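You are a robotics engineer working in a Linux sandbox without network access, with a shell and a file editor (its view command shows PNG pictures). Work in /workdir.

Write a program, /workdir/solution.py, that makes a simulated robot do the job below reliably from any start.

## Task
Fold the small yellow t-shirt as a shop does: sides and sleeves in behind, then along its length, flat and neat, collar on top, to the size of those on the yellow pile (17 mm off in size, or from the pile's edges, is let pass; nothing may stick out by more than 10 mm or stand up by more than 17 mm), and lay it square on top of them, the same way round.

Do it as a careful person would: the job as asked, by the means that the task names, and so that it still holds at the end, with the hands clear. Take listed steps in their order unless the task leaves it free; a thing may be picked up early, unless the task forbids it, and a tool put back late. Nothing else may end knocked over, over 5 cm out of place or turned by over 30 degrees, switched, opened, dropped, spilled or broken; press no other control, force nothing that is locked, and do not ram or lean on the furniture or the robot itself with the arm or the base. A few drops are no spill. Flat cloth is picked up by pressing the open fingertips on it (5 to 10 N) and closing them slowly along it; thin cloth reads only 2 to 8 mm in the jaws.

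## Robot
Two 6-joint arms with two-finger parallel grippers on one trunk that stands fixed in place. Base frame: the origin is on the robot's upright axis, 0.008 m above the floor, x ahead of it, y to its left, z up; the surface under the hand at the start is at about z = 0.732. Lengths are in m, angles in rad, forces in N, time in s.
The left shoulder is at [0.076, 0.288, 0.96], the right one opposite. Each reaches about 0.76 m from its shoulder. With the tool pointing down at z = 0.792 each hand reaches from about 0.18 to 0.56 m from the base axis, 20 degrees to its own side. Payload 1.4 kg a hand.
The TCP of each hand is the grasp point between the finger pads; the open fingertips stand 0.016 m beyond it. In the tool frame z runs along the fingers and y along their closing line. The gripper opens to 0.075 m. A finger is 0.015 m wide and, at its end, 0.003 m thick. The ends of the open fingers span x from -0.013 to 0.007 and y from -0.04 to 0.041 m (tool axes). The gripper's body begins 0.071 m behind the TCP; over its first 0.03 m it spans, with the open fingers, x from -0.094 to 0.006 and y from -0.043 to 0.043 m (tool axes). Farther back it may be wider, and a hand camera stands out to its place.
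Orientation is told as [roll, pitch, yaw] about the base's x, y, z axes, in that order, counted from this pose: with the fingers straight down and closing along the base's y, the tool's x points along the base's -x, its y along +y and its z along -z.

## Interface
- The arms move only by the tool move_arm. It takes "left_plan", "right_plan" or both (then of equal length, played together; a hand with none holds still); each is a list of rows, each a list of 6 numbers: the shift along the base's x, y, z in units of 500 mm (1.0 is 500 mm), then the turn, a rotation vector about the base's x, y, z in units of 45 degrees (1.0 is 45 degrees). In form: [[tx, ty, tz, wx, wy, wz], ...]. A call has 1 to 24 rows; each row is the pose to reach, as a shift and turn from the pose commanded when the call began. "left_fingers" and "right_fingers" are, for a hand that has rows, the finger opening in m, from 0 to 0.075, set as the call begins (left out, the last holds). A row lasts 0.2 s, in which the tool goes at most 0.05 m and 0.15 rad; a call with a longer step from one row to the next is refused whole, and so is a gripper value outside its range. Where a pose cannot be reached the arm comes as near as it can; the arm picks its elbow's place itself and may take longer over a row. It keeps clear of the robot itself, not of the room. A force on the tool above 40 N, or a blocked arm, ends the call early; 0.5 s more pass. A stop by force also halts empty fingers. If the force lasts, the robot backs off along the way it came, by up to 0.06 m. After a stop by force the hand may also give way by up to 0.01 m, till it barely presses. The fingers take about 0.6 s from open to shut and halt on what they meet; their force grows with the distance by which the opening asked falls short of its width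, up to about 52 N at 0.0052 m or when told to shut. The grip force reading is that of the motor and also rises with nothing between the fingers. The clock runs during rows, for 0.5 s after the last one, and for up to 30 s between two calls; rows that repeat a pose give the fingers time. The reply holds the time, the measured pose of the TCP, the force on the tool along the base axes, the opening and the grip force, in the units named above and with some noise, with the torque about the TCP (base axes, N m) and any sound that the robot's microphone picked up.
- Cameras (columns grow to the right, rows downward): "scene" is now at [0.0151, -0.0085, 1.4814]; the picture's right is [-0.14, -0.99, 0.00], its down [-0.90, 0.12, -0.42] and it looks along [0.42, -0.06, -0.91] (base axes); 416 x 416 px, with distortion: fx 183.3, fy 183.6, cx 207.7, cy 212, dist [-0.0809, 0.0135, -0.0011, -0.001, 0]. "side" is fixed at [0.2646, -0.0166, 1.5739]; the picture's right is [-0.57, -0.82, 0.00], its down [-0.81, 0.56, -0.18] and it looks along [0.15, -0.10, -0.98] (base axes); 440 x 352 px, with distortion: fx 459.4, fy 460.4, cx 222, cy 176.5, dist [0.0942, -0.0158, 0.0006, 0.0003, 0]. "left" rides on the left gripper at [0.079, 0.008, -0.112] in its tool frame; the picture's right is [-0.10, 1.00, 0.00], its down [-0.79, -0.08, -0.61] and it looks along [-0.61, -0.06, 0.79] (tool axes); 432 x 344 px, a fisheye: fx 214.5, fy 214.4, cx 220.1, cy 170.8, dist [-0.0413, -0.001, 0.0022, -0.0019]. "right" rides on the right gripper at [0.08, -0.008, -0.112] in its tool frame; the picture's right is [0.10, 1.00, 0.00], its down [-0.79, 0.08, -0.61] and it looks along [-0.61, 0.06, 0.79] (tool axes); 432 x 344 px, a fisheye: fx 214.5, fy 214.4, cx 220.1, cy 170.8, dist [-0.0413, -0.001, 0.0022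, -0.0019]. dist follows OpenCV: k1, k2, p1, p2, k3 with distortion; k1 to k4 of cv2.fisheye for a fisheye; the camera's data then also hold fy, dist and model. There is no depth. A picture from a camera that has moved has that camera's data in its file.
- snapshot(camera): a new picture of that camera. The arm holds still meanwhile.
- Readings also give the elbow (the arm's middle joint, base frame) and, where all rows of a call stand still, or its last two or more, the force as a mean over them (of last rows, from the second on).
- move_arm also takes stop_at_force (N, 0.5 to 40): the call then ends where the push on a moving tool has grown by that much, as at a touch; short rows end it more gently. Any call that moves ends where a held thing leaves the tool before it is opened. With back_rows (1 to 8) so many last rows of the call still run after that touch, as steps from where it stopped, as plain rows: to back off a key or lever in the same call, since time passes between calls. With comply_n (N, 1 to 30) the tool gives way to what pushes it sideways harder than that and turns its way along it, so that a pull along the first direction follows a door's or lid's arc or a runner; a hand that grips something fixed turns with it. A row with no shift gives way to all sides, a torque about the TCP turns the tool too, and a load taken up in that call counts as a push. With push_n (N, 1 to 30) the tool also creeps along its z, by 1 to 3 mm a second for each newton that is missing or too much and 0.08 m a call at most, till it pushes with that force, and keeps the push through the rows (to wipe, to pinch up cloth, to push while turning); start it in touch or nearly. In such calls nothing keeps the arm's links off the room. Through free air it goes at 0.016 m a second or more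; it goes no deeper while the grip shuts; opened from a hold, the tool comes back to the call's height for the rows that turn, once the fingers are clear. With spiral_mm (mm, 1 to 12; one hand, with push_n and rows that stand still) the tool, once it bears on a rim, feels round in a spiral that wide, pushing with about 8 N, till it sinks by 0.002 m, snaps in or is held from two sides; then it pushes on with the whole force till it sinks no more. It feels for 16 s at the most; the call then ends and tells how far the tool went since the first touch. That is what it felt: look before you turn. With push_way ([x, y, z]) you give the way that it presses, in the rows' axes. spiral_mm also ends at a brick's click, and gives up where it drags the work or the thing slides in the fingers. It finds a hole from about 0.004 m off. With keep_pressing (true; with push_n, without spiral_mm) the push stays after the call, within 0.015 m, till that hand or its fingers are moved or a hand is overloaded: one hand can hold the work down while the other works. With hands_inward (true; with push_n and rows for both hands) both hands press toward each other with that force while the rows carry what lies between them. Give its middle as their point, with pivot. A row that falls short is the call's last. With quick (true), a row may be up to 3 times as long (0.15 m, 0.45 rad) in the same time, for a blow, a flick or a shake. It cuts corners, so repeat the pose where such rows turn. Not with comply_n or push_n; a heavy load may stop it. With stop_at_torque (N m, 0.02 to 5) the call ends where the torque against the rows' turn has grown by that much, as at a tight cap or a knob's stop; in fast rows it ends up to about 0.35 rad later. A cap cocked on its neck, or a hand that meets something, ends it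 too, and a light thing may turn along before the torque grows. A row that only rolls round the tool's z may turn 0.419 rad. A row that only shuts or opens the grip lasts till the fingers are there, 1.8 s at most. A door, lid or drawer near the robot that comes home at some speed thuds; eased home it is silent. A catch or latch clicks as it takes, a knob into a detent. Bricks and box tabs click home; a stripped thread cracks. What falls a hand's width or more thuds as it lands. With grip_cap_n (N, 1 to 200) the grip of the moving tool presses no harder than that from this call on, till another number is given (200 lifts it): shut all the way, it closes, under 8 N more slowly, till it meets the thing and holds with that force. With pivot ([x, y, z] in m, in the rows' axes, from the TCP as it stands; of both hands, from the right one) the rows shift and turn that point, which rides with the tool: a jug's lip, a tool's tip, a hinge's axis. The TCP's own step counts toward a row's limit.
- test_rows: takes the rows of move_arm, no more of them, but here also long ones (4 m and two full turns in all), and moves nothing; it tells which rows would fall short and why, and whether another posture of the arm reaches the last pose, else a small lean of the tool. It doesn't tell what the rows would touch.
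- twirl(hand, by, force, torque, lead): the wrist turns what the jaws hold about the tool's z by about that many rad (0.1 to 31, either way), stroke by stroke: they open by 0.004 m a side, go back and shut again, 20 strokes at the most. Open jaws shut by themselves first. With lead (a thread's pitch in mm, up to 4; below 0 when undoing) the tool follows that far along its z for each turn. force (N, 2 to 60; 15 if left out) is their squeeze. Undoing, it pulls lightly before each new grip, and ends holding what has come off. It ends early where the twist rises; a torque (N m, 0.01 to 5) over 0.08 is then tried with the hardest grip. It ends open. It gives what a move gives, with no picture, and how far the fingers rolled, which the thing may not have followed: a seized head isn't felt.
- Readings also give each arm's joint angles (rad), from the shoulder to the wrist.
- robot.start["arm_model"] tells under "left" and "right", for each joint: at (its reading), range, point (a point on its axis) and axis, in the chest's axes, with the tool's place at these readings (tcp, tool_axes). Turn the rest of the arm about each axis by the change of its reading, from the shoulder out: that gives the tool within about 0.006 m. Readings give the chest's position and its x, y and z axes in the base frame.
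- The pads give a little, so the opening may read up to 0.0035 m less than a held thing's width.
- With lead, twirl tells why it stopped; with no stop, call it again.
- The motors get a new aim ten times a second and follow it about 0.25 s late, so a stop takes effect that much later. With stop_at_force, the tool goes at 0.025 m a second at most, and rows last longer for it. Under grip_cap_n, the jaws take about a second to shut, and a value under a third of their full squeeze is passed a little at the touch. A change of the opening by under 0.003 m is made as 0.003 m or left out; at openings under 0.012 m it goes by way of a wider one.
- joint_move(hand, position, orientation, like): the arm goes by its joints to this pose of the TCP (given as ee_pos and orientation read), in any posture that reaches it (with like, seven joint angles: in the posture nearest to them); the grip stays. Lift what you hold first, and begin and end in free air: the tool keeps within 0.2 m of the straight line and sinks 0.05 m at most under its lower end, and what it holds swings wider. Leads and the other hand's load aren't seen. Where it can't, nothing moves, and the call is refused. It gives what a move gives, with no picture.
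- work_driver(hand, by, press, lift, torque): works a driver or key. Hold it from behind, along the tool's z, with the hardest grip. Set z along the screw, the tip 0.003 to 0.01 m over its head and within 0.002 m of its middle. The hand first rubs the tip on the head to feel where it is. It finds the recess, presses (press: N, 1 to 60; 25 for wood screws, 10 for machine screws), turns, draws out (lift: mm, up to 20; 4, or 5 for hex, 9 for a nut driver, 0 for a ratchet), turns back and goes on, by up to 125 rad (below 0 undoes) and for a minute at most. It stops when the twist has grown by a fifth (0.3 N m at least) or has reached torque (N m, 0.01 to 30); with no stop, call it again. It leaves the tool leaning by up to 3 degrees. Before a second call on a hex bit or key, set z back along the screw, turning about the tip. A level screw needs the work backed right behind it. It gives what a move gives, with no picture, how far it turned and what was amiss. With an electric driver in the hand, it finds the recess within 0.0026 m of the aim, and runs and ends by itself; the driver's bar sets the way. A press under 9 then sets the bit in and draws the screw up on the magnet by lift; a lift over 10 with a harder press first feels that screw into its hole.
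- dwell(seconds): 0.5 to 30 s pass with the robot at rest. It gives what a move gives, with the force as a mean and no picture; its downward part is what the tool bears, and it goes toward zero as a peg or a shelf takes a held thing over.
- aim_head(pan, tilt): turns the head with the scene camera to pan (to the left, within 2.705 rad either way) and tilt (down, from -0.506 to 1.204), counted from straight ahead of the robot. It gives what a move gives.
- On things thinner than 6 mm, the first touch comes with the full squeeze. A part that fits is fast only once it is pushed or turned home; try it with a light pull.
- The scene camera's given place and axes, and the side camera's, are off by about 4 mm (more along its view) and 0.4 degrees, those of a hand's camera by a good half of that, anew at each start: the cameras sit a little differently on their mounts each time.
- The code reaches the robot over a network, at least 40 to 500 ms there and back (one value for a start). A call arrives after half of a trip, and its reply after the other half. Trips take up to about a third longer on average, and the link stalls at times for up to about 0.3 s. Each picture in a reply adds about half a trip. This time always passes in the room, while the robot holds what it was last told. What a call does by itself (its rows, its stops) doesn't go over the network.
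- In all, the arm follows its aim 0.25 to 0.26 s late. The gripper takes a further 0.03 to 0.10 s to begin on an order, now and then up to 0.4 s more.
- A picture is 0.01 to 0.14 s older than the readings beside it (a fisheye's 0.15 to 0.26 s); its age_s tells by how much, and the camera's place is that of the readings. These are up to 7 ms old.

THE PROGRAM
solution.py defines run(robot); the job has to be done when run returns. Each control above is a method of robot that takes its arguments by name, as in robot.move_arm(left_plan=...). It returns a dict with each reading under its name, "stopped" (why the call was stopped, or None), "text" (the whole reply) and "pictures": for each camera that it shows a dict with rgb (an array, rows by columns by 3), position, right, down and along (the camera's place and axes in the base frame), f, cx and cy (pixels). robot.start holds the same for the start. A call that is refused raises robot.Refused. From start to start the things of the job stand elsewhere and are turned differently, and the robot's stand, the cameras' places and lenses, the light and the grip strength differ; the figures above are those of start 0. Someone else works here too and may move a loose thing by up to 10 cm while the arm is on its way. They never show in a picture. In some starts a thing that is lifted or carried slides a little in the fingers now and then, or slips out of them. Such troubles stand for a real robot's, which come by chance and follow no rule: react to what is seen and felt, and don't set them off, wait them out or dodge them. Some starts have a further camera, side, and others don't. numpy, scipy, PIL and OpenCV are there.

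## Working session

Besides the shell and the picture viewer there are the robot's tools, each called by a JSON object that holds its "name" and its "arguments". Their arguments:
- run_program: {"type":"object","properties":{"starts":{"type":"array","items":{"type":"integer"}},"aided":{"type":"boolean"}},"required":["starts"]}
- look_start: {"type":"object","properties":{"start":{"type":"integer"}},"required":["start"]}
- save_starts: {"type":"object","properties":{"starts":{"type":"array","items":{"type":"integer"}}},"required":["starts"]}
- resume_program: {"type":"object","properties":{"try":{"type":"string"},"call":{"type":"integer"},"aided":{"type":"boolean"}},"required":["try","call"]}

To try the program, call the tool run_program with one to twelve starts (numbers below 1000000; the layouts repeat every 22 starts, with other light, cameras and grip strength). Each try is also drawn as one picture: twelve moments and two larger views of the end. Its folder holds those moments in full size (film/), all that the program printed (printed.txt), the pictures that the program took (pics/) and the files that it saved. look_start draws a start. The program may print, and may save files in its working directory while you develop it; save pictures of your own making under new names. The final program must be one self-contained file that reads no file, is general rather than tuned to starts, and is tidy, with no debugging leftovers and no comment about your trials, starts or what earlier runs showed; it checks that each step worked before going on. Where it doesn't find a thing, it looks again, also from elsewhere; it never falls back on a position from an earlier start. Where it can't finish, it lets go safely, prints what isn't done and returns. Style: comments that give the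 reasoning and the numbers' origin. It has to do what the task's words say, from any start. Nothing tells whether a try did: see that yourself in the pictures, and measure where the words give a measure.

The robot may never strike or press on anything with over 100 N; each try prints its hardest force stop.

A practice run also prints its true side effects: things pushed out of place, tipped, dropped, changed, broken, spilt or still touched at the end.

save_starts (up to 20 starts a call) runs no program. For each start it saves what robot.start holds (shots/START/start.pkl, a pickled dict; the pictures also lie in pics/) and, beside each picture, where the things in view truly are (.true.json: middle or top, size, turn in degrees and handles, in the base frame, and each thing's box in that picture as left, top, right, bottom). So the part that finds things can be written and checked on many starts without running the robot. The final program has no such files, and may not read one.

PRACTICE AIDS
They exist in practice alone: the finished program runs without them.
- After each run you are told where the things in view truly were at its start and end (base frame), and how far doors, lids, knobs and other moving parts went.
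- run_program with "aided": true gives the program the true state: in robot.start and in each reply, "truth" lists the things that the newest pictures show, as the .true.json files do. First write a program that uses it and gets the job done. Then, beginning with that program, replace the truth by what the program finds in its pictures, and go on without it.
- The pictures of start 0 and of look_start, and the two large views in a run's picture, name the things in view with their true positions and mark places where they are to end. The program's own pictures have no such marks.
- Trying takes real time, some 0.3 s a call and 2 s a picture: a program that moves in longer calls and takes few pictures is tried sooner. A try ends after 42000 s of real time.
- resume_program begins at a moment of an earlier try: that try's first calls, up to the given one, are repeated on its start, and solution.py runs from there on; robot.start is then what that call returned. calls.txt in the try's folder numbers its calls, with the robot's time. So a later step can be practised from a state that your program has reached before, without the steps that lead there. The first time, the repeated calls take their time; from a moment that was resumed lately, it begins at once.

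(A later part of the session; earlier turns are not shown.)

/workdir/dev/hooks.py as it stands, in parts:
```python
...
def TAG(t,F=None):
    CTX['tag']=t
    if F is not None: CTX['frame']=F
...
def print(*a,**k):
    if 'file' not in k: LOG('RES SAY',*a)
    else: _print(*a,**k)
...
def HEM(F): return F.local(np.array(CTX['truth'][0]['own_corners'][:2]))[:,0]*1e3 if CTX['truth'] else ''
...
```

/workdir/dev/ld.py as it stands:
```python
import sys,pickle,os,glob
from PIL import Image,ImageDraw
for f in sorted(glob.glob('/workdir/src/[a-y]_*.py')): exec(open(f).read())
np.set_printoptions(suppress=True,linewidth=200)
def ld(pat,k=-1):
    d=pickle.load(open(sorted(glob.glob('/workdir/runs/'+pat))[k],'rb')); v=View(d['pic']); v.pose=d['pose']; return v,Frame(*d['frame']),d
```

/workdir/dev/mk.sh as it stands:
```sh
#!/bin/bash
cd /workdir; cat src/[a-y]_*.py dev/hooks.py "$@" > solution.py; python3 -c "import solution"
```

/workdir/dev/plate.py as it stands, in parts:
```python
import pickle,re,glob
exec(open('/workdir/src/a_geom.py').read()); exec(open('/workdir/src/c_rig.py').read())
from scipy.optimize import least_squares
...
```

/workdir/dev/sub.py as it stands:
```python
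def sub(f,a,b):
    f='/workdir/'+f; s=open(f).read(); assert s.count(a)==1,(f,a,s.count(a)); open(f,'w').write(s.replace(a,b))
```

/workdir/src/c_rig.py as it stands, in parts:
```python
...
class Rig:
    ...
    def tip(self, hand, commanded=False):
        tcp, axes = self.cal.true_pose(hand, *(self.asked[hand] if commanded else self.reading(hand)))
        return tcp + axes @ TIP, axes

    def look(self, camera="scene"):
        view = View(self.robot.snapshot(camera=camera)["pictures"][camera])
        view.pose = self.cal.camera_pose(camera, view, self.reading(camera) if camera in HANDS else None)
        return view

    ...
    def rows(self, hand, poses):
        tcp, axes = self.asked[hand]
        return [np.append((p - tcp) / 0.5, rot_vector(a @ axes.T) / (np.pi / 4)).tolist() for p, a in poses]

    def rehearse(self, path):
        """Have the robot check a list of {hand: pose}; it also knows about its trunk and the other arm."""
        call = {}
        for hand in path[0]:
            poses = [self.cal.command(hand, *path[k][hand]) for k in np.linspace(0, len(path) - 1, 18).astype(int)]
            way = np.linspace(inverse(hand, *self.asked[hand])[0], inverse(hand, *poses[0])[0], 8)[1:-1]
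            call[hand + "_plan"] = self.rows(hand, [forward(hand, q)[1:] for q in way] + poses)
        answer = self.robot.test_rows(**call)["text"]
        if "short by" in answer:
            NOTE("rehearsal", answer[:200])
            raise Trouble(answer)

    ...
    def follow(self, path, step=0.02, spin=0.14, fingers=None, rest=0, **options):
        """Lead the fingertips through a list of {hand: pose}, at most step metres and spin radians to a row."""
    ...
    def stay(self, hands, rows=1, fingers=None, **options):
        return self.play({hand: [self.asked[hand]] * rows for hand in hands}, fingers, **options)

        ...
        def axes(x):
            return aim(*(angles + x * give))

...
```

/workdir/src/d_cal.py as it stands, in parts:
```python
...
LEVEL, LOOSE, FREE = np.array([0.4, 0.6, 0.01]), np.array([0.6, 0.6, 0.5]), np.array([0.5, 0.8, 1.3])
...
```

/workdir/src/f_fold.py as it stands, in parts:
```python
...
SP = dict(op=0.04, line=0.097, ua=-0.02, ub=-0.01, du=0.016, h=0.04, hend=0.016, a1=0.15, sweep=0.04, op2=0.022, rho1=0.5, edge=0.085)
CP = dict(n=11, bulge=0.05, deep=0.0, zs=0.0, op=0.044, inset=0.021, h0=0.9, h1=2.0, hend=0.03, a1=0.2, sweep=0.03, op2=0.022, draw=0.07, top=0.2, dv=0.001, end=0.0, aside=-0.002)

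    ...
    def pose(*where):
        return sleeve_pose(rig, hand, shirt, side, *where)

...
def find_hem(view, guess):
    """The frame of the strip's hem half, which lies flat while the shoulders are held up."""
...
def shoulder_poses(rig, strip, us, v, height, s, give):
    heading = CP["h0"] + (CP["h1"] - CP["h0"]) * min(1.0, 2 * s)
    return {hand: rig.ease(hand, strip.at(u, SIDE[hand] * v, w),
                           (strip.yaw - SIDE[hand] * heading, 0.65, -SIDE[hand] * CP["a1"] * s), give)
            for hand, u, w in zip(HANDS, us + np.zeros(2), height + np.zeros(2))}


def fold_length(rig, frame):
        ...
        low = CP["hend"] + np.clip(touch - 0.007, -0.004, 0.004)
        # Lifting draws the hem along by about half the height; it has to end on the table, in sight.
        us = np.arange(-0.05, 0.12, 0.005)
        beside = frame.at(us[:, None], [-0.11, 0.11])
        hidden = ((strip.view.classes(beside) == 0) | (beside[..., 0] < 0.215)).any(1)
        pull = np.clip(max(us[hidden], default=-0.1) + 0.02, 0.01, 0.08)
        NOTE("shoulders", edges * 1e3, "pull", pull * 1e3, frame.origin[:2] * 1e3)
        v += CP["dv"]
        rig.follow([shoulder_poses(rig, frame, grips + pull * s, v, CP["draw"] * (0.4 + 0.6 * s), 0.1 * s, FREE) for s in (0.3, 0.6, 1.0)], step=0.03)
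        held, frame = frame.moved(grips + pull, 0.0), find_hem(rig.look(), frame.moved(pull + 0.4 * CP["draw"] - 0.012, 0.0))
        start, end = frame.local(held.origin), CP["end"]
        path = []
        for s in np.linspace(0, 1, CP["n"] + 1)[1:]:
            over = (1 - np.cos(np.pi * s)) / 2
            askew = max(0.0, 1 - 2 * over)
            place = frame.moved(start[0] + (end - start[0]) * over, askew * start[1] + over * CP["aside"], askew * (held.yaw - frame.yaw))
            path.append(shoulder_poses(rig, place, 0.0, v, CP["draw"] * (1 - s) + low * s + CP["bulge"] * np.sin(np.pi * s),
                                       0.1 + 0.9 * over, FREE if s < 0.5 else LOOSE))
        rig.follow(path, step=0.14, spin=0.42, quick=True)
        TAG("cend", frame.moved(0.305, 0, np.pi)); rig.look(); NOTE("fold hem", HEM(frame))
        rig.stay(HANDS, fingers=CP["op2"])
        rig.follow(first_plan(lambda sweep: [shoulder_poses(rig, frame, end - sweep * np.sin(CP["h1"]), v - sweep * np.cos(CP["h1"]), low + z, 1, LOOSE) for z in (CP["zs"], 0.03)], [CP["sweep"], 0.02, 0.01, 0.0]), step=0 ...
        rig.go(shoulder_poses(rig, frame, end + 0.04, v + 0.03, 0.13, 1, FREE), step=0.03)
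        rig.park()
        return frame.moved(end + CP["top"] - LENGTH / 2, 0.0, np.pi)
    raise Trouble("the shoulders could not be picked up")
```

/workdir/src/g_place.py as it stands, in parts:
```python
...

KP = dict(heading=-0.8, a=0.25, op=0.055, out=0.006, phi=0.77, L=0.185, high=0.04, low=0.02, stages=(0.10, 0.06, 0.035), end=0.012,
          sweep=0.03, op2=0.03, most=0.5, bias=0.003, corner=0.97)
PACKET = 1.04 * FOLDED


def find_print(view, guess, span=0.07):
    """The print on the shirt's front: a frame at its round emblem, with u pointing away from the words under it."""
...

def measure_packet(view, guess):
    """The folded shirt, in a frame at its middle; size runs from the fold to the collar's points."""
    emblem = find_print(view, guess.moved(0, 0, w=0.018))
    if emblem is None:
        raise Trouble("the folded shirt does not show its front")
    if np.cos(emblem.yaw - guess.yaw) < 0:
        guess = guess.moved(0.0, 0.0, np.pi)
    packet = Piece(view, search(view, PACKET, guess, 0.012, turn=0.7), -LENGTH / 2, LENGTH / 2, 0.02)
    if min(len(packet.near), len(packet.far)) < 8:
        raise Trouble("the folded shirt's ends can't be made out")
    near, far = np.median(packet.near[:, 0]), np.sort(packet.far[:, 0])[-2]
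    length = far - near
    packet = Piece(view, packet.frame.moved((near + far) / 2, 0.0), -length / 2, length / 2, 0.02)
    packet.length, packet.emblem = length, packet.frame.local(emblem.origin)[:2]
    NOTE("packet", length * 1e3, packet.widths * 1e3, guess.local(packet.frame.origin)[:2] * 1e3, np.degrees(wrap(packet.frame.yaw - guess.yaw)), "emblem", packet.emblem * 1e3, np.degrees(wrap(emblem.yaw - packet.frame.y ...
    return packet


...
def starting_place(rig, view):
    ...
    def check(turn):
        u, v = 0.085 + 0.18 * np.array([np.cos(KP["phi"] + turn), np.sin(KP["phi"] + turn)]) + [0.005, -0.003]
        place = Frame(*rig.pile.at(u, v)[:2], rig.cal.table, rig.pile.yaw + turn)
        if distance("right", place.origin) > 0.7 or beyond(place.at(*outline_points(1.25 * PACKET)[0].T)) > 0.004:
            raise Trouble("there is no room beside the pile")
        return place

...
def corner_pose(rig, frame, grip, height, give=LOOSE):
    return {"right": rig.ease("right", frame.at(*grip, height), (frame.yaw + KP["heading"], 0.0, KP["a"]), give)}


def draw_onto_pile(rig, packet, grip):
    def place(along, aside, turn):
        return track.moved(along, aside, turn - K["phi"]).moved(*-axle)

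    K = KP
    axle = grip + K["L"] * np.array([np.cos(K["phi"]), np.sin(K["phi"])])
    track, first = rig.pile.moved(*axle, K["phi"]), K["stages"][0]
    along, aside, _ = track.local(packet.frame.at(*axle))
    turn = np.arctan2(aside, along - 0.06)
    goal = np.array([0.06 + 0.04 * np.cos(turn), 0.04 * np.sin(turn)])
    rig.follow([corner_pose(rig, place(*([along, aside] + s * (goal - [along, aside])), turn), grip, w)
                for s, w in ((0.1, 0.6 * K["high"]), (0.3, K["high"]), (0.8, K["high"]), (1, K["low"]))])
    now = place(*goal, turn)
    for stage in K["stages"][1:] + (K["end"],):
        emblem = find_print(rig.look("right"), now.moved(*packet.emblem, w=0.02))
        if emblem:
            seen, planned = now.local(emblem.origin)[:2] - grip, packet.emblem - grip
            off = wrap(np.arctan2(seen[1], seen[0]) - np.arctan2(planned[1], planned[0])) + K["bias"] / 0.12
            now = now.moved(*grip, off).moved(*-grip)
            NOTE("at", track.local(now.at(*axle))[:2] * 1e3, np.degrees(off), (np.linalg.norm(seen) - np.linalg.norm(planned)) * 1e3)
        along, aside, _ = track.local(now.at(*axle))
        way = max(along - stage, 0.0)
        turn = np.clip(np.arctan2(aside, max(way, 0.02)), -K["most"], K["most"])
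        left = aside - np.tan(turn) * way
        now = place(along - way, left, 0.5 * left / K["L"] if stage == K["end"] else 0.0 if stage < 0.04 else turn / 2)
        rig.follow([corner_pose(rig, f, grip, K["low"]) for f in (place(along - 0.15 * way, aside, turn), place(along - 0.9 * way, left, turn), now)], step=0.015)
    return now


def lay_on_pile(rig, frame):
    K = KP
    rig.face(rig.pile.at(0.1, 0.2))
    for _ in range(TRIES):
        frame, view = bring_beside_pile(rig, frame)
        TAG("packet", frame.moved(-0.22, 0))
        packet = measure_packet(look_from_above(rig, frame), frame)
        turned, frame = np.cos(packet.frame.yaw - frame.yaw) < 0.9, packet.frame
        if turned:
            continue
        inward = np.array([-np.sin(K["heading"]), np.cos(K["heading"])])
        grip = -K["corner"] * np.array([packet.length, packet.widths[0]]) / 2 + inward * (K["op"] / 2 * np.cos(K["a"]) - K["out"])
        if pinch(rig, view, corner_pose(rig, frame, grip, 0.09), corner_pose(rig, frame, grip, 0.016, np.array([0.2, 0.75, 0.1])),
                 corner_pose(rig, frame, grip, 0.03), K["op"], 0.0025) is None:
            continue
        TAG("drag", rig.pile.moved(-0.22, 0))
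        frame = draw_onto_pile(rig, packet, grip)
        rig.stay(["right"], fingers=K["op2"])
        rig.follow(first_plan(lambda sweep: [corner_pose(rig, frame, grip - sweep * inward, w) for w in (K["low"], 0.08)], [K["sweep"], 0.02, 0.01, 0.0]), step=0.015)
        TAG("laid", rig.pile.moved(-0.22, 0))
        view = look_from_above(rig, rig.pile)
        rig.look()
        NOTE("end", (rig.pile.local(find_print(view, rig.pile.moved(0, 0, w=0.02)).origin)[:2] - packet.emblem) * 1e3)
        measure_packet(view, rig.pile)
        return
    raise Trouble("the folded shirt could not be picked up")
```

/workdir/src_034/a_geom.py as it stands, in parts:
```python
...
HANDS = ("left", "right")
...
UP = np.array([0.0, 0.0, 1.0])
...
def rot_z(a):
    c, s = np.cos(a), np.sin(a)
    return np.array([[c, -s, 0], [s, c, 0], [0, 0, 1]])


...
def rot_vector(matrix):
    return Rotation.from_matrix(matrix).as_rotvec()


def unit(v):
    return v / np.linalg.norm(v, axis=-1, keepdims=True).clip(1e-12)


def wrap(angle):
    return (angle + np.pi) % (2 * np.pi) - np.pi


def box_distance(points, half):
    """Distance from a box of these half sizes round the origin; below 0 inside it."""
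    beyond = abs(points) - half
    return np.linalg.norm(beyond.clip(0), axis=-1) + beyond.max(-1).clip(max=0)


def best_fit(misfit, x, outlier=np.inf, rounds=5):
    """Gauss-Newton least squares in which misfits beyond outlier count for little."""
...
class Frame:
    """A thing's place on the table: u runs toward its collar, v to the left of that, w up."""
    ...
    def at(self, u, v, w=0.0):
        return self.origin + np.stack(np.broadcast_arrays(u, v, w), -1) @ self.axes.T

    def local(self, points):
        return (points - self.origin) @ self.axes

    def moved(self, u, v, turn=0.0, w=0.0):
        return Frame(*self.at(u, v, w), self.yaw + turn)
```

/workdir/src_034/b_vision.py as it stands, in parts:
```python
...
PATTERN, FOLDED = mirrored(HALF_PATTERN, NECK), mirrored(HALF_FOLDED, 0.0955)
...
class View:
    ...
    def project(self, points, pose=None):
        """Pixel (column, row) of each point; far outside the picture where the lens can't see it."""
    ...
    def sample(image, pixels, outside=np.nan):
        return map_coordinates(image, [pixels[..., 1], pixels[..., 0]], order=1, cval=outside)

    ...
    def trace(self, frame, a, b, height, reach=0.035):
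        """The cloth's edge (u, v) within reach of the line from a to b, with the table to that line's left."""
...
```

View /tmp/b.png

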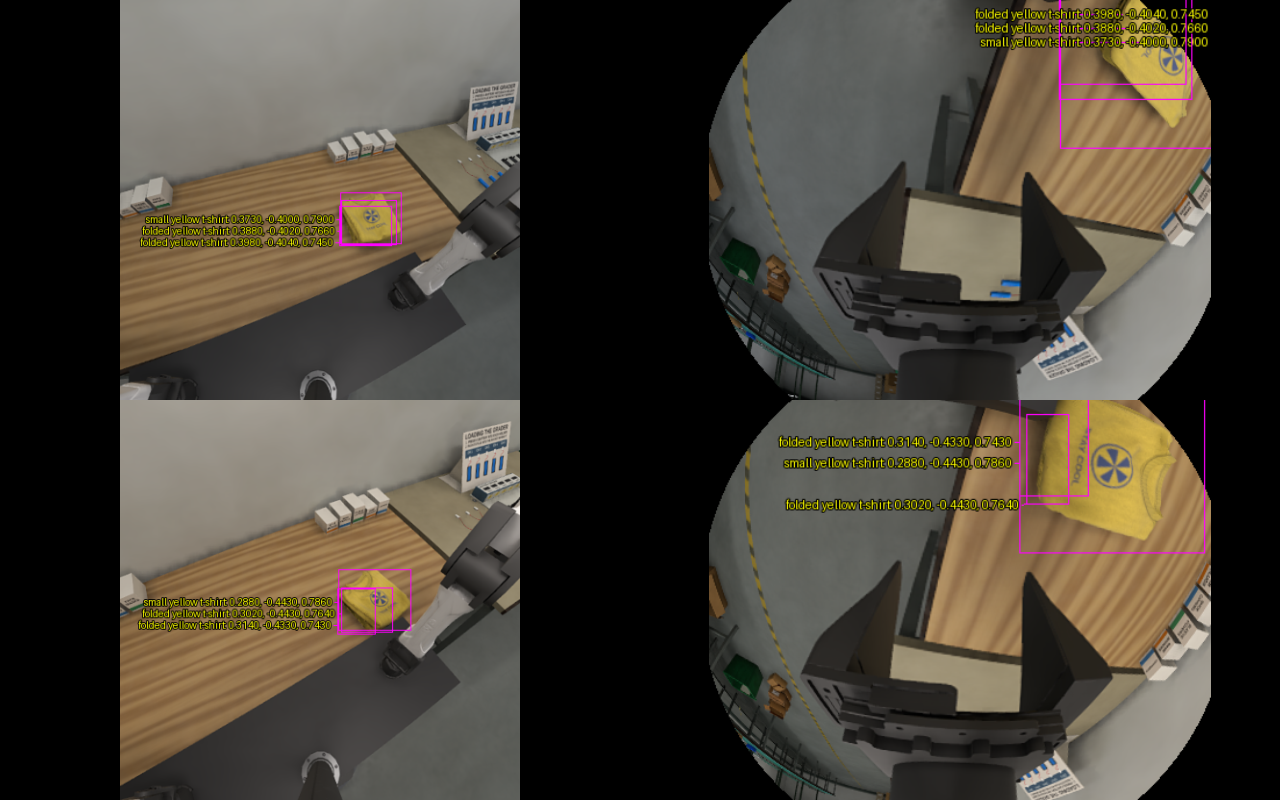

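View /tmp/a.png

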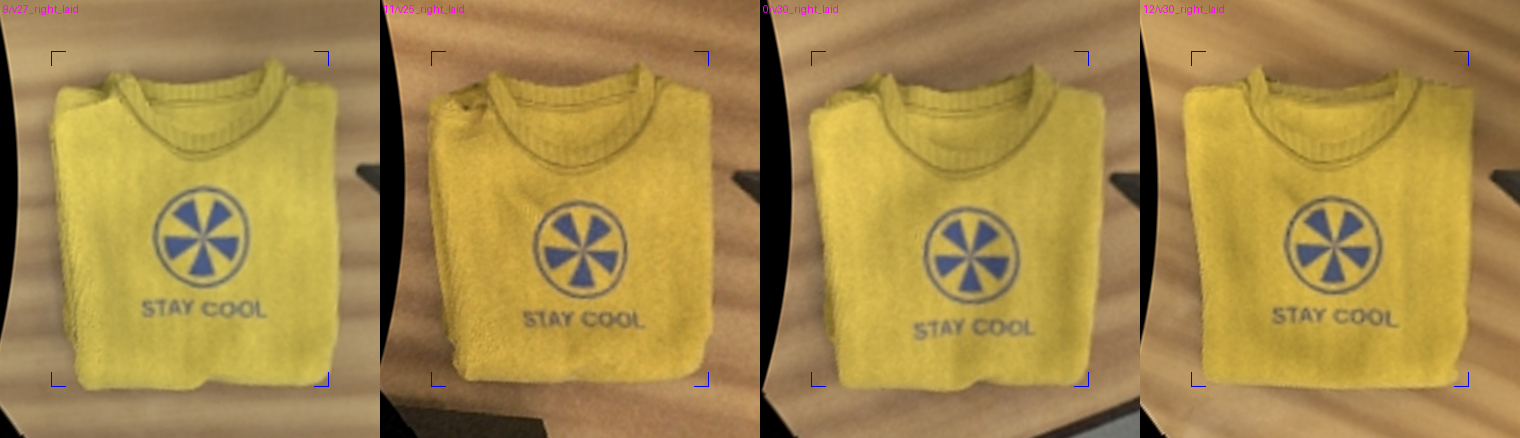

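```bash
cd /workdir && cp -r src src_041 && python3 - <<'E'
exec(open('dev/sub.py').read())
sub('src/c_rig.py','''        tcp, axes = self.asked[hand]
        return [np.append((p - tcp) / 0.5, rot_vector(a @ axes.T) / (np.pi / 4)).tolist() for p, a in poses]
''','''        (tcp, axes), turn, rows = self.asked[hand], np.zeros(3), []
        for p, a in poses:
            # Past half a turn, the rotation vector has to go on growing instead of jumping to the short way round.
            short = rot_vector(a @ axes.T)
            turn = min((short, short - 2 * np.pi * unit(short)), key=lambda v: np.linalg.norm(v - turn))
            rows.append(np.append((p - tcp) / 0.5, turn / (np.pi / 4)).tolist())
        return rows
''')
sub('src/c_rig.py','NOTE("rehearsal", answer[:200])','NOTE("rehearsal", answer[:100])')
s=open('src/g_place.py').read()
a=s.index('def draw_onto_pile'); b=s.index('def lay_on_pile')
s=s[:a]+'''def draw_onto_pile(rig, packet, grip):
    """Held by one corner, the shirt follows like a trailer; steer it by its print. Returns the hand's frame."""
    def place(along, aside, turn):
        return track.moved(along, aside, turn - K["phi"]).moved(*-grip)

    K = KP
    track = rig.pile.moved(0.0, 0.0, K["phi"])
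    home = track.local(rig.pile.at(*grip))[:2] - [0.0, K["offset"]]
    start, turn = track.local(packet.frame.at(*grip))[:2], wrap(packet.frame.yaw - rig.pile.yaw)
    axle = start - home + K["L"] * np.array([np.cos(turn) - 1, np.sin(turn)])
    turn = np.arctan2(axle[1], axle[0] - 0.06)
    hitch = home + [0.06 + K["L"], 0.0] + (0.05 - K["L"]) * np.array([np.cos(turn), np.sin(turn)])
    rig.follow([corner_pose(rig, place(*(start + s * (hitch - start)), turn), grip, w)
                for s, w in ((0.1, 0.6 * K["high"]), (0.3, K["high"]), (0.8, K["high"]), (1, K["low"]))])
    for _ in range(9):
        now = place(*hitch, turn)
        seen = track_print(rig.look("right"), packet, now) or now
        (along, aside, _), askew = track.local(seen.origin) - [K["end"], 0, 0], wrap(seen.yaw - rig.pile.yaw)
        NOTE("at", np.array([along, aside, aside + K["P"] * askew]) * 1e3, np.degrees(askew), (hitch - home)[1] * 1e3)
        if along < 0.004 and abs(askew) < 0.025:
            break
        step = np.clip(along - 0.012 if along > 0.02 else along, 0.0, 0.028)
        want = np.clip((aside + K["P"] * askew) / max(K["gain"] * along, 0.05), -K["most"], K["most"]) * (along > 0.02)
        swing = K["L"] * (np.sin(want) - np.sin(askew))
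        swung = hitch - [0.3 * step + K["L"] * (np.cos(want) - np.cos(askew)), swing + 0.3 * step * np.tan(want)]
        hitch, turn = swung - 0.7 * step * np.array([1.0, np.tan(want)]), want
        rig.follow([corner_pose(rig, place(*spot, turn), grip, K["low"]) for spot in (swung, hitch)], step=0.015)
    return place(*hitch, turn)


'''+s[b:]
s=s.replace('''def measure_packet''','''def ink(view, emblem, blur, tilt_u=0.0, tilt_v=0.0, shear=0.0):
    """The print as it shows round this frame, blurred and scaled to unit length."""
    u, v = np.meshgrid(np.arange(-0.072, 0.046, 0.002), np.arange(-0.052, 0.053, 0.002), indexing="ij")
    near = (np.hypot(u, v) < 0.042) | (box_distance(np.stack([u + 0.047, v], -1), [0.016, 0.044]) < 0)
    pixels = view.project(emblem.at(u + shear * v, v + shear * u, tilt_u * u + tilt_v * v))
    red, blue = (view.sample(np.float64(view.rgb[..., k]), pixels, 0.0) + 12 for k in (0, 2))
    # The ink is bluer than the cloth; unlike a black finger, it is also brighter in blue.
    share = (blue / red / np.percentile(blue / red, 30) - 1.3).clip(0, 2) * (3 * blue / np.median(blue) - 2.3).clip(0, 1)
    return unit(cv2.GaussianBlur(share * near, (0, 0), blur).ravel())


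def track_print(view, packet, guess):
    """Where the folded shirt lies now, by its print, whose size in the picture tells its height; None if not seen."""
    emblem = find_print(view, guess.moved(*packet.emblem, w=PRINT_HEIGHT))
    if emblem is None:
        return None
    emblem, x = Frame(*emblem.origin, guess.yaw), np.zeros(7)
    for blur in (4, 2, 1):
        known = ink(packet.view, packet.frame.moved(*packet.emblem, w=PRINT_HEIGHT), blur)

        def misfit(x):
            return np.append(ink(view, emblem.moved(*x[:4]), blur, *x[4:]) - known, x[3:] * [1, 0.2, 0.2, 0.5])

        x, rest = best_fit(misfit, x)
    NOTE("print", np.linalg.norm(rest) * 100, x[3] * 1e3, np.degrees(x[4:]))
    return emblem.moved(*x[:4]).moved(*-packet.emblem) if np.linalg.norm(rest) < 0.4 else None


def measure_packet''',1)
s=s.replace('find_print(view, guess.moved(0, 0, w=0.018))','find_print(view, guess.moved(0, 0, w=PRINT_HEIGHT))')
s=s.replace('PACKET = 1.04 * FOLDED','PACKET = 1.04 * FOLDED\nPRINT_HEIGHT = 0.025')
a=s.index('KP = dict'); b=s.index('PACKET = ')
s=s[:a]+'''KP = dict(heading=-0.8, a=0.25, op=0.055, out=0.006, phi=0.71, offset=0.005, L=0.2, P=0.09, high=0.04, low=0.02, end=0.0, gain=0.6,
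          sweep=0.03, op2=0.03, most=0.35, corner=0.97)
'''+s[b:]
s=s.replace('''        u, v = 0.085 + 0.18 * np.array([np.cos(KP["phi"] + turn), np.sin(KP["phi"] + turn)]) + [0.005, -0.003]
        place = Frame(*rig.pile.at(u, v)[:2], rig.cal.table, rig.pile.yaw + turn)''','''        spot = rig.pile.moved(0.0, 0.0, KP["phi"]).moved(0.125, 0.0, turn).at(0.18, 0.0)
        place = Frame(*spot[:2], rig.cal.table, rig.pile.yaw + turn)''')
s=s.replace('''        NOTE("end", (rig.pile.local(find_print(view, rig.pile.moved(0, 0, w=0.02)).origin)[:2] - packet.emblem) * 1e3)
''','''        seen = track_print(view, packet, rig.pile)
        NOTE("end", rig.pile.local(seen.origin)[:2] * 1e3, np.degrees(wrap(seen.yaw - rig.pile.yaw)))
''')
open('src/g_place.py','w').write(s)

s=open('src/f_fold.py').read()
a=s.index('        rig.follow([shoulder_poses(rig, frame, grips + pull * s'); b=s.index('        rig.stay(HANDS, fingers=CP["op2"])')
s=s[:a]+'''        rig.follow([shoulder_poses(rig, frame, grips + pull * s, v, CP["draw"] * (0.4 + 0.6 * s), 0.1 * s, FREE) for s in (0.3, 0.6, 1.0)], step=0.03)
        held, frame = frame.moved(grips + pull, 0.0), frame.moved(pull + 0.4 * CP["draw"], 0.0)
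        for bulge in CP["bulge"] + np.array([0.0, 0.025, 0.045]):
            frame = find_hem(rig.look(), frame)
            start, end = frame.local(held.origin), CP["end"]
            path = []
            for s in np.linspace(0, 1, CP["n"] + 1):
                over = (1 - np.cos(np.pi * s)) / 2
                askew = max(0.0, 1 - 2 * over)
                place = frame.moved(start[0] + (end - start[0]) * over, askew * start[1] + over * CP["aside"], askew * (held.yaw - frame.yaw))
                path.append(shoulder_poses(rig, place, 0.0, v, CP["draw"] * (1 - s) + low * s + bulge * np.sin(np.pi * s),
                                           0.1 + 0.9 * over, FREE if s < 0.5 else LOOSE))
            rig.follow(path[1:], step=0.14, spin=0.42, quick=True)
            TAG("cend", frame.moved(0.305, 0, np.pi))
            fold = rig.look().trace(frame, (0.17, 0.06), (0.17, -0.06), 0.02, 0.06)
            NOTE("fold", len(fold), np.median(fold[:, 0]) * 1e3, HEM(frame))
            if len(fold) < 8 or np.median(fold[:, 0]) > CP["least"] or bulge > CP["bulge"] + 0.04:
                break
            print("The fold came too near the hem; doing it again.")
            rig.follow(path[-2::-1], step=0.14, spin=0.42, quick=True)
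'''+s[b:]
s=s.replace('''        rig.stay(HANDS, fingers=CP["op2"])
''','''        TAG("rel"); [rig.look(h) for h in HANDS]
        rig.stay(HANDS, fingers=CP["op2"])
''')
s=s.replace('''v + 0.03, 0.13, 1, FREE), step=0.03)
''','''v + 0.03, 0.13, 1, FREE), step=0.03)
        [rig.look(h) for h in HANDS]
''')
s=s.replace('aside=-0.002)','aside=-0.002, least=0.166)')
open('src/f_fold.py','w').write(s)
E
cat > dev/trk2.py <<'E'
exec(open('/workdir/dev/ld.py').read())
N=[]
def NOTE(*a): N.append(a)
r=os.environ.get('RUN') or sorted(os.listdir('/workdir/runs'))[-1][:3]
for s in sys.argv[1:]:
    v0,F,d=ld(f'{r}_start{s}/v*t_packet.pkl'); pk=measure_packet(v0,F.moved(0.22,0)); out=[]
    for f in sorted(glob.glob(f'/workdir/runs/{r}_start{s}/v*t_drag.pkl')+glob.glob(f'/workdir/runs/{r}_start{s}/v*t_laid.pkl')):
        v,P,d=ld(f.split('runs/')[1]); P=P.moved(0.22,0); T=P.moved(0,0,0.77); tip=P.local(d['tips']['right'][0])
        C=track_print(v,pk,P.moved(tip[0]+0.085,tip[1]+0.07,0.1) if 'drag' in f else P)
        out.append('%s %.1f r%.0f'%((T.local(C.origin)*1e3).round().astype(int),np.degrees(wrap(C.yaw-P.yaw)),N[-1][1]) if C else str(N[-1]))
    print(s,*out)
E
RUN=041 python3 dev/trk2.py 0 4 7 9 11 12 13 15
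```

```text
0 [66 14 34] 1.4 r20 [ 37 -19  22] 10.2 r24 [ 3 13 26] 3.4 r20 [-15  -1  17] 1.4 r16
4 [75 14 27] 9.9 r20 [41 -9 23] 20.3 r25 [ 9  6 26] 12.1 r26 [-5 -4 21] 3.7 r9
7 [79 19 28] 5.9 r24 [ 49 -18  20] 18.0 r27 [20  4 20] 6.7 r24 [-7  2 32] 5.2 r12
9 [74 19 31] 7.0 r23 [ 39 -17  29] 16.9 r28 [ 5  9 33] 1.8 r26 [-8 -1 36] 0.0 r11
11 [79 12 25] 6.4 r19 [ 45 -22  23] 17.0 r21 [14  8 23] 4.7 r19 [-11  -3  24] 2.8 r8
12 [71 18 32] 1.0 r17 [ 34 -22  34] 8.9 r17 [ 4 20 32] -0.6 r23 [-9  4 21] 1.5 r8
13 [71 -9 31] 21.2 r19 [ 38 -14  23] 12.5 r21 [ 7 -3 22] 0.8 r21 [-6 -1 16] 0.1 r10
15 [69 33 28] 5.0 r20 [39  8 24] 21.3 r26 [ 9 27 26] 7.5 r23 [-10  19  21] 6.9 r13
```

```bash
cd /workdir && cat > dev/trk3.py <<'E'
exec(open('/workdir/dev/ld.py').read())
N=[]
def NOTE(*a): N.append(a)
r=os.environ.get('RUN') or sorted(os.listdir('/workdir/runs'))[-1][:3]; cols=[]
def rect(v,F,tu=0,tv=0):
    g=0.15-np.arange(190)*0.3/190; uv=v.project(F.at(g[:,None],g,tu*g[:,None]+tv*g)).astype(np.float32); return cv2.remap(np.uint8(v.rgb),uv[...,0],uv[...,1],2)
for s in sys.argv[1:]:
    v0,F,d=ld(f'{r}_start{s}/v*t_packet.pkl'); pk=measure_packet(v0,F.moved(0.22,0))
    v,P,d=ld(f'{r}_start{s}/v*t_drag.pkl'); P=P.moved(0.22,0); tip=P.local(d['tips']['right'][0])
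    C=track_print(v,pk,P.moved(tip[0]+0.085,tip[1]+0.07,0.1)); x=np.radians(N[-1][3]); print(s,N[-1][3].round(),(P.local(v.pose[0])*1e3).round())
    a=ink(v0,pk.frame.moved(*pk.emblem,w=0.025),0.5).reshape(-1,53); b=ink(v,C.moved(*pk.emblem),0.5,*x).reshape(-1,53)
    o=np.uint8((np.dstack([a,b,b])*5000).clip(0,255))[::-1,::-1]
    cols.append(np.vstack([cv2.resize(o,(190,210)),rect(v0,pk.frame.moved(0,0,w=0.025)),rect(v,C)]))
Image.fromarray(np.hstack(cols)).save('/tmp/a.png')
E
RUN=041 python3 dev/trk3.py 0 4 7 9 11 12 13 15
```

```text
0 [3. 4. 1.] [-150.  -22.  145.]
4 [-6. -0. -7.] [-165.  -19.  146.]
7 [12.  2. -2.] [-146.  -21.  141.]
9 [1. 5. 3.] [-155.  -17.  147.]
11 [11. -1.  1.] [-150.  -15.  140.]
12 [ 3. -4.  6.] [-150.  -15.  150.]
13 [-2.  9. -0.] [-154.  -19.  145.]
15 [ 4. -4. -1.] [-163.  -10.  144.]
```

View /tmp/a.png

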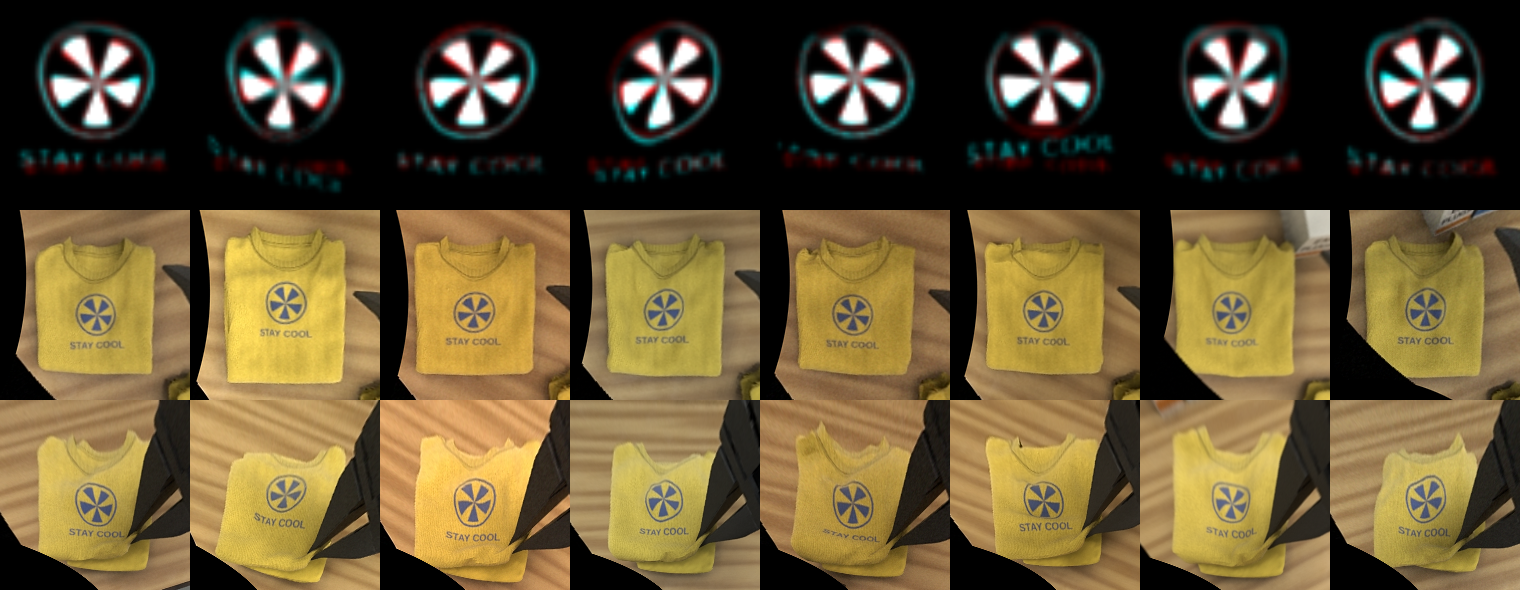

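```bash
cd /workdir && python3 - <<'E'
s=open('src/g_place.py').read()
a=s.index('def ink('); b=s.index('def measure_packet')
s=s[:a]+'''def triangulate_print(views, guess):
    """Where the emblem is, from the lines of sight of these pictures; None if none shows it."""
    # The guess's height counts a little, so that one line of sight will do.
    rows, sums = [0.2 * UP[None]], [0.2 * guess.origin[2:]]
    for view in views:
        emblem = find_print(view, guess)
        if emblem:
            sight = unit(emblem.origin - view.pose[0])
            rows.append(np.eye(3) - np.outer(sight, sight))
            sums.append(rows[-1] @ emblem.origin)
    if len(rows) == 1:
        return None
    x = np.linalg.lstsq(np.vstack(rows), np.concatenate(sums), rcond=None)[0]
    NOTE("tri", len(rows) - 1, np.linalg.norm(np.vstack(rows) @ x - np.concatenate(sums)) * 1e3)
    return x


'''+s[b:]
open('src/g_place.py','w').write(s)
E
cat > dev/trk2.py <<'E'
exec(open('/workdir/dev/ld.py').read())
N=[]
def NOTE(*a): N.append(a)
r=os.environ.get('RUN') or sorted(os.listdir('/workdir/runs'))[-1][:3]
for s in sys.argv[1:]:
    out=[]
    for a,b in(('t_packet','e_turn'),('t_packet','e_packet'),('t_laid','e_laid')):
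        v0,F,d=ld(f'{r}_start{s}/v*{a}.pkl'); v1=ld(f'{r}_start{s}/v*{b}.pkl')[0]; F=F.moved(0.22,0)
        x=triangulate_print([v0,v1],F.moved(0,0,w=0.025)); out.append('%s n%d r%.1f'%((F.local(x)*1e3).round().astype(int),*N[-1][1:]))
    print(s,*out)
E
RUN=041 python3 dev/trk2.py 0 4 7 9 11 12 13 15
```

```text
0 [-14  -1  25] n2 r1.3 [-14  -1  24] n2 r1.5 [-25 -14  21] n2 r1.1
4 [20 -3 27] n2 r1.4 [20 -3 27] n2 r1.5 [ 2 -7 22] n2 r0.8
7 [-7  5 23] n2 r1.4 [-7  5 23] n2 r1.4 [-18  -6  26] n2 r1.9
9 [-6  3 25] n2 r0.9 [-6  3 25] n2 r0.7 [-13  -8  22] n2 r1.1
11 [-14   9  25] n2 r1.6 [-14   8  24] n2 r1.7 [-21  -6  23] n2 r1.0
12 [-8  7 25] n2 r0.8 [-8  7 25] n2 r0.9 [-19  -1  22] n2 r1.4
13 [ 4 11  9] n2 r11.3 [ 4 11 10] n2 r11.1 [-15  -1  19] n2 r2.4
15 [-4 -3 26] n2 r1.5 [-4 -3 25] n2 r1.1 [-27   5  24] n2 r0.8
```

```bash
cd /workdir && python3 - <<'E'
exec(open('dev/sub.py').read())
f='src/g_place.py'
sub(f,'''    NOTE("tri", len(rows) - 1, np.linalg.norm(np.vstack(rows) @ x - np.concatenate(sums)) * 1e3)
    return x
''','''    miss = np.linalg.norm(np.vstack(rows) @ x - np.concatenate(sums))
    NOTE("tri", len(rows) - 1, miss * 1e3, (x[2] - guess.origin[2]) * 1e3)
    return x if miss < 0.007 else triangulate_print(views[:1], guess)
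''')
sub(f,'''        seen = track_print(rig.look("right"), packet, now) or now
        (along, aside, _), askew = track.local(seen.origin) - [K["end"], 0, 0], wrap(seen.yaw - rig.pile.yaw)
''','''        guess = now.moved(*packet.emblem, w=PRINT_HEIGHT)
        emblem = triangulate_print([rig.look("right"), rig.look()], guess)
        along, aside, _ = track.local(guess.origin if emblem is None else emblem) - target - [K["end"], 0, 0]
        askew = np.arcsin(np.clip((aside - hitch[1] + home[1]) / (target[0] - home[0]), -0.7, 0.7))
''')
sub(f,'''    start, turn = track.local(packet''','''    target = track.local(rig.pile.at(*packet.emblem))
    start, turn = track.local(packet''')
sub(f,'''        seen = track_print(view, packet, rig.pile)
        NOTE("end", rig.pile.local(seen.origin)[:2] * 1e3, np.degrees(wrap(seen.yaw - rig.pile.yaw)))
''','''        seen = triangulate_print([view, rig.look()], rig.pile.moved(*packet.emblem, w=PRINT_HEIGHT))
        NOTE("end", (rig.pile.local(seen)[:2] - packet.emblem) @ rot_z(K["phi"])[:2, :2] * 1e3)
''')
sub(f,'''        rig.look()
        seen''','''        seen''')
sub(f,'P=0.09','P=0.08')
E
cat > dev/v.py <<'E'
VAR={}
for k,s in enumerate([0,1,4,6,7,9,10,11,12,13,15,20]):
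    VAR[s]=dict(CP=[dict(a1=0.5,h1=2.0),dict(a1=0.2,h1=1.6),dict(a1=0.5,h1=1.6),dict(a1=-0.2,h1=1.8)][k%4],KP=dict(phi=[0.69,0.73][k//2%2]))
VAR[7]['CP']['least']=0.19
E
dev/mk.sh dev/v.py
```

```text
(no output)
```

{"name": "run_program", "arguments": {"starts": [0,1,4,6,7,9,10,11,12,13,15,20], "aided": true}}

```text
start 0: the program ran to its end; ended at 234 s after 131 calls; force stops 0; side effects: none; picture: runs/042_start0/film.png
truly, at the start (base frame, m): small yellow t-shirt middle [0.489, -0.038, 0.734], its own corners (two of the hem, then the upper outer ends) [[0.285, -0.237, 0.733], [0.235, 0.092, 0.734], [0.564, 0.229, 0.735], [0.641, -0.27, 0.735]], the middle of its top edge [0.689, -0.007, 0.733], 100% lying open; folded yellow t-shirt middle [0.349, -0.512, 0.763], turned -117.0 degrees; folded yellow t-shirt middle [0.358, -0.51, 0.742], turned -119.0 degrees
truly, at the end (base frame, m): small yellow t-shirt middle [0.348, -0.517, 0.786], its own corners (two of the hem, then the upper outer ends) [[0.441, -0.543, 0.78], [0.417, -0.588, 0.779], [0.375, -0.489, 0.782], [0.37, -0.568, 0.789]], the middle of its top edge [0.44, -0.572, 0.78], 27% lying open; folded yellow t-shirt middle [0.348, -0.513, 0.763], turned -117.0 degrees; folded yellow t-shirt middle [0.358, -0.51, 0.742], turned -119.0 degrees

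start 1: the program ran to its end; ended at 242 s after 116 calls; force stops 0; side effects: none; picture: runs/042_start1/film.png
truly, at the start (base frame, m): small yellow t-shirt middle [0.501, 0.154, 0.733], its own corners (two of the hem, then the upper outer ends) [[0.296, -0.044, 0.733], [0.248, 0.285, 0.733], [0.578, 0.42, 0.734], [0.651, -0.079, 0.734]], the middle of its top edge [0.702, 0.183, 0.733], 100% lying open; folded yellow t-shirt middle [0.5, -0.231, 0.762], turned -101.0 degrees; folded yellow t-shirt middle [0.508, -0.226, 0.741], turned -104.0 degrees
truly, at the end (base frame, m): small yellow t-shirt middle [0.688, -0.01, 0.744], its own corners (two of the hem, then the upper outer ends) [[0.761, 0.043, 0.747], [0.768, 0.0, 0.737], [0.683, -0.022, 0.736], [0.741, -0.035, 0.751]], the middle of its top edge [0.794, 0.03, 0.734], 26% lying open

start 4: the program ran to its end; ended at 185 s after 101 calls; force stops 0; side effects: none; picture: runs/042_start4/film.png
truly, at the start (base frame, m): small yellow t-shirt middle [0.431, -0.02, 0.745], its own corners (two of the hem, then the upper outer ends) [[0.196, -0.182, 0.744], [0.203, 0.151, 0.744], [0.55, 0.229, 0.744], [0.54, -0.275, 0.745]], the middle of its top edge [0.634, -0.025, 0.744], 100% lying open; folded yellow t-shirt middle [0.369, -0.49, 0.773], turned -87.0 degrees; folded yellow t-shirt middle [0.381, -0.483, 0.752], turned -90.0 degrees
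truly, at the end (base frame, m): small yellow t-shirt middle [0.361, -0.486, 0.794], its own corners (two of the hem, then the upper outer ends) [[0.434, -0.44, 0.791], [0.43, -0.524, 0.788], [0.383, -0.462, 0.789], [0.419, -0.527, 0.805]], the middle of its top edge [0.475, -0.478, 0.774], 28% lying open; folded yellow t-shirt middle [0.351, -0.511, 0.773], turned -84.0 degrees; folded yellow t-shirt middle [0.378, -0.486, 0.752], turned -89.0 degrees

start 6: the program ran to its end; ended at 220 s after 113 calls; force stops 0; side effects: none; picture: runs/042_start6/film.png
truly, at the start (base frame, m): small yellow t-shirt middle [0.57, 0.146, 0.737], its own corners (two of the hem, then the upper outer ends) [[0.367, -0.055, 0.736], [0.315, 0.274, 0.737], [0.643, 0.413, 0.737], [0.722, -0.085, 0.737]], the middle of its top edge [0.77, 0.178, 0.736], 100% lying open
truly, at the end (base frame, m): small yellow t-shirt middle [0.695, -0.023, 0.748], its own corners (two of the hem, then the upper outer ends) [[0.755, 0.061, 0.741], [0.801, -0.034, 0.74], [0.694, -0.015, 0.74], [0.752, -0.045, 0.76]], the middle of its top edge [0.783, 0.037, 0.743], 26% lying open

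start 7: the program ran to its end; ended at 281 s after 157 calls; force stops 0; side effects: none; picture: runs/042_start7/film.png
truly, at the start (base frame, m): small yellow t-shirt middle [0.46, 0.137, 0.745], its own corners (two of the hem, then the upper outer ends) [[0.234, -0.038, 0.745], [0.221, 0.295, 0.745], [0.564, 0.394, 0.746], [0.584, -0.11, 0.746]], the middle of its top edge [0.662, 0.145, 0.745], 100% lying open; folded yellow t-shirt middle [0.431, -0.325, 0.774], turned -55.0 degrees; folded yellow t-shirt middle [0.437, -0.315, 0.753], turned -57.0 degrees
truly, at the end (base frame, m): small yellow t-shirt middle [0.425, -0.322, 0.797], its own corners (two of the hem, then the upper outer ends) [[0.471, -0.241, 0.799], [0.508, -0.312, 0.789], [0.444, -0.363, 0.798], [0.403, -0.312, 0.79]], the middle of its top edge [0.522, -0.261, 0.78], 29% lying open

start 9: the program ran to its end; ended at 213 s after 113 calls; force stops 0; side effects: none; picture: runs/042_start9/film.png
truly, at the start (base frame, m): small yellow t-shirt middle [0.408, 0.053, 0.738], its own corners (two of the hem, then the upper outer ends) [[0.171, -0.105, 0.737], [0.183, 0.227, 0.737], [0.532, 0.301, 0.738], [0.513, -0.203, 0.738]], the middle of its top edge [0.611, 0.045, 0.737], 100% lying open; folded yellow t-shirt middle [0.388, -0.402, 0.766], turned -98.0 degrees; folded yellow t-shirt middle [0.398, -0.404, 0.745], turned -101.0 degrees
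truly, at the end (base frame, m): small yellow t-shirt middle [0.38, -0.394, 0.787], its own corners (two of the hem, then the upper outer ends) [[0.445, -0.365, 0.787], [0.426, -0.44, 0.783], [0.419, -0.387, 0.781], [0.433, -0.438, 0.795]], the middle of its top edge [0.507, -0.411, 0.773], 31% lying open; folded yellow t-shirt middle [0.387, -0.402, 0.766], turned -98.0 degrees; folded yellow t-shirt middle [0.398, -0.404, 0.745], turned -101.0 degrees

start 10: the program ran to its end; ended at 291 s after 134 calls; force stops 0; side effects: none; picture: runs/042_start10/film.png
truly, at the start (base frame, m): small yellow t-shirt middle [0.538, 0.174, 0.741], its own corners (two of the hem, then the upper outer ends) [[0.399, -0.075, 0.74], [0.258, 0.227, 0.741], [0.535, 0.451, 0.741], [0.749, -0.006, 0.741]], the middle of its top edge [0.722, 0.26, 0.74], 100% lying open; folded yellow t-shirt middle [0.432, -0.294, 0.77], turned -81.0 degrees; folded yellow t-shirt middle [0.441, -0.29, 0.748], turned -83.0 degrees
truly, at the end (base frame, m): small yellow t-shirt middle [0.43, -0.293, 0.793], its own corners (two of the hem, then the upper outer ends) [[0.487, -0.231, 0.785], [0.514, -0.298, 0.785], [0.456, -0.252, 0.794], [0.496, -0.316, 0.797]], the middle of its top edge [0.54, -0.279, 0.778], 28% lying open

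start 11: the program ran to its end; ended at 153 s after 102 calls; force stops 0; side effects: none; picture: runs/042_start11/film.png
truly, at the start (base frame, m): small yellow t-shirt middle [0.441, -0.026, 0.735], its own corners (two of the hem, then the upper outer ends) [[0.208, -0.191, 0.735], [0.211, 0.142, 0.735], [0.558, 0.225, 0.736], [0.554, -0.279, 0.736]], the middle of its top edge [0.644, -0.028, 0.735], 100% lying open; folded yellow t-shirt middle [0.302, -0.443, 0.764], turned -85.0 degrees; folded yellow t-shirt middle [0.314, -0.433, 0.743], turned -88.0 degrees
truly, at the end (base frame, m): small yellow t-shirt middle [0.297, -0.439, 0.786], its own corners (two of the hem, then the upper outer ends) [[0.383, -0.399, 0.781], [0.387, -0.467, 0.783], [0.307, -0.406, 0.782], [0.344, -0.473, 0.79]], the middle of its top edge [0.406, -0.421, 0.776], 28% lying open; folded yellow t-shirt middle [0.3, -0.448, 0.764], turned -83.0 degrees; folded yellow t-shirt middle [0.314, -0.433, 0.743], turned -88.0 degrees

start 12: the program ran to its end; ended at 227 s after 119 calls; force stops 0; side effects: none; picture: runs/042_start12/film.png
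truly, at the start (base frame, m): small yellow t-shirt middle [0.52, -0.101, 0.738], its own corners (two of the hem, then the upper outer ends) [[0.285, -0.263, 0.738], [0.292, 0.07, 0.738], [0.64, 0.149, 0.739], [0.629, -0.355, 0.738]], the middle of its top edge [0.723, -0.105, 0.737], 100% lying open; folded yellow t-shirt middle [0.384, -0.537, 0.767], turned -82.0 degrees; folded yellow t-shirt middle [0.394, -0.53, 0.746], turned -85.0 degrees
truly, at the end (base frame, m): small yellow t-shirt middle [0.38, -0.531, 0.788], its own corners (two of the hem, then the upper outer ends) [[0.462, -0.478, 0.784], [0.476, -0.557, 0.787], [0.387, -0.514, 0.782], [0.43, -0.565, 0.792]], the middle of its top edge [0.487, -0.51, 0.779], 29% lying open; folded yellow t-shirt middle [0.384, -0.537, 0.767], turned -82.0 degrees; folded yellow t-shirt middle [0.394, -0.53, 0.746], turned -85.0 degrees

start 13: the program ran to its end; ended at 257 s after 133 calls; force stops 0; side effects: none; picture: runs/042_start13/film.png
truly, at the start (base frame, m): small yellow t-shirt middle [0.483, -0.062, 0.75], its own corners (two of the hem, then the upper outer ends) [[0.211, -0.15, 0.75], [0.313, 0.167, 0.75], [0.669, 0.144, 0.751], [0.515, -0.337, 0.751]], the middle of its top edge [0.676, -0.124, 0.75], 100% lying open; folded yellow t-shirt middle [0.396, -0.555, 0.779], turned -128.0 degrees; folded yellow t-shirt middle [0.405, -0.553, 0.758], turned -131.0 degrees
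truly, at the end (base frame, m): small yellow t-shirt middle [0.398, -0.543, 0.801], its own corners (two of the hem, then the upper outer ends) [[0.477, -0.586, 0.797], [0.409, -0.634, 0.795], [0.448, -0.54, 0.8], [0.411, -0.6, 0.806]], the middle of its top edge [0.488, -0.614, 0.791], 29% lying open; folded yellow t-shirt middle [0.396, -0.555, 0.779], turned -128.0 degrees; folded yellow t-shirt middle [0.405, -0.553, 0.758], turned -131.0 degrees

start 15: the program ran to its end; ended at 249 s after 136 calls; force stops 0; side effects: none; picture: runs/042_start15/film.png
truly, at the start (base frame, m): small yellow t-shirt middle [0.507, -0.111, 0.736], its own corners (two of the hem, then the upper outer ends) [[0.248, -0.232, 0.735], [0.31, 0.096, 0.735], [0.667, 0.115, 0.736], [0.572, -0.381, 0.736]], the middle of its top edge [0.706, -0.149, 0.735], 100% lying open; folded yellow t-shirt middle [0.356, -0.585, 0.764], turned -126.0 degrees; folded yellow t-shirt middle [0.365, -0.582, 0.743], turned -129.0 degrees
truly, at the end (base frame, m): small yellow t-shirt middle [0.352, -0.572, 0.785], its own corners (two of the hem, then the upper outer ends) [[0.433, -0.588, 0.781], [0.371, -0.655, 0.78], [0.386, -0.557, 0.784], [0.374, -0.623, 0.789]], the middle of its top edge [0.445, -0.638, 0.762], 29% lying open; folded yellow t-shirt middle [0.324, -0.594, 0.764], turned -122.0 degrees; folded yellow t-shirt middle [0.359, -0.584, 0.743], turned -128.0 degrees

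start 20: the program ran to its end; ended at 267 s after 124 calls; force stops 0; side effects: none; picture: runs/042_start20/film.png
truly, at the start (base frame, m): small yellow t-shirt middle [0.46, 0.221, 0.74], its own corners (two of the hem, then the upper outer ends) [[0.242, 0.037, 0.739], [0.217, 0.369, 0.739], [0.555, 0.482, 0.74], [0.594, -0.021, 0.74]], the middle of its top edge [0.662, 0.237, 0.739], 100% lying open; folded yellow t-shirt middle [0.497, -0.31, 0.768], turned -80.0 degrees; folded yellow t-shirt middle [0.507, -0.305, 0.747], turned -83.0 degrees
truly, at the end (base frame, m): small yellow t-shirt middle [0.487, -0.297, 0.791], its own corners (two of the hem, then the upper outer ends) [[0.568, -0.244, 0.785], [0.58, -0.323, 0.784], [0.48, -0.299, 0.784], [0.536, -0.326, 0.802]], the middle of its top edge [0.595, -0.284, 0.781], 27% lying open
```

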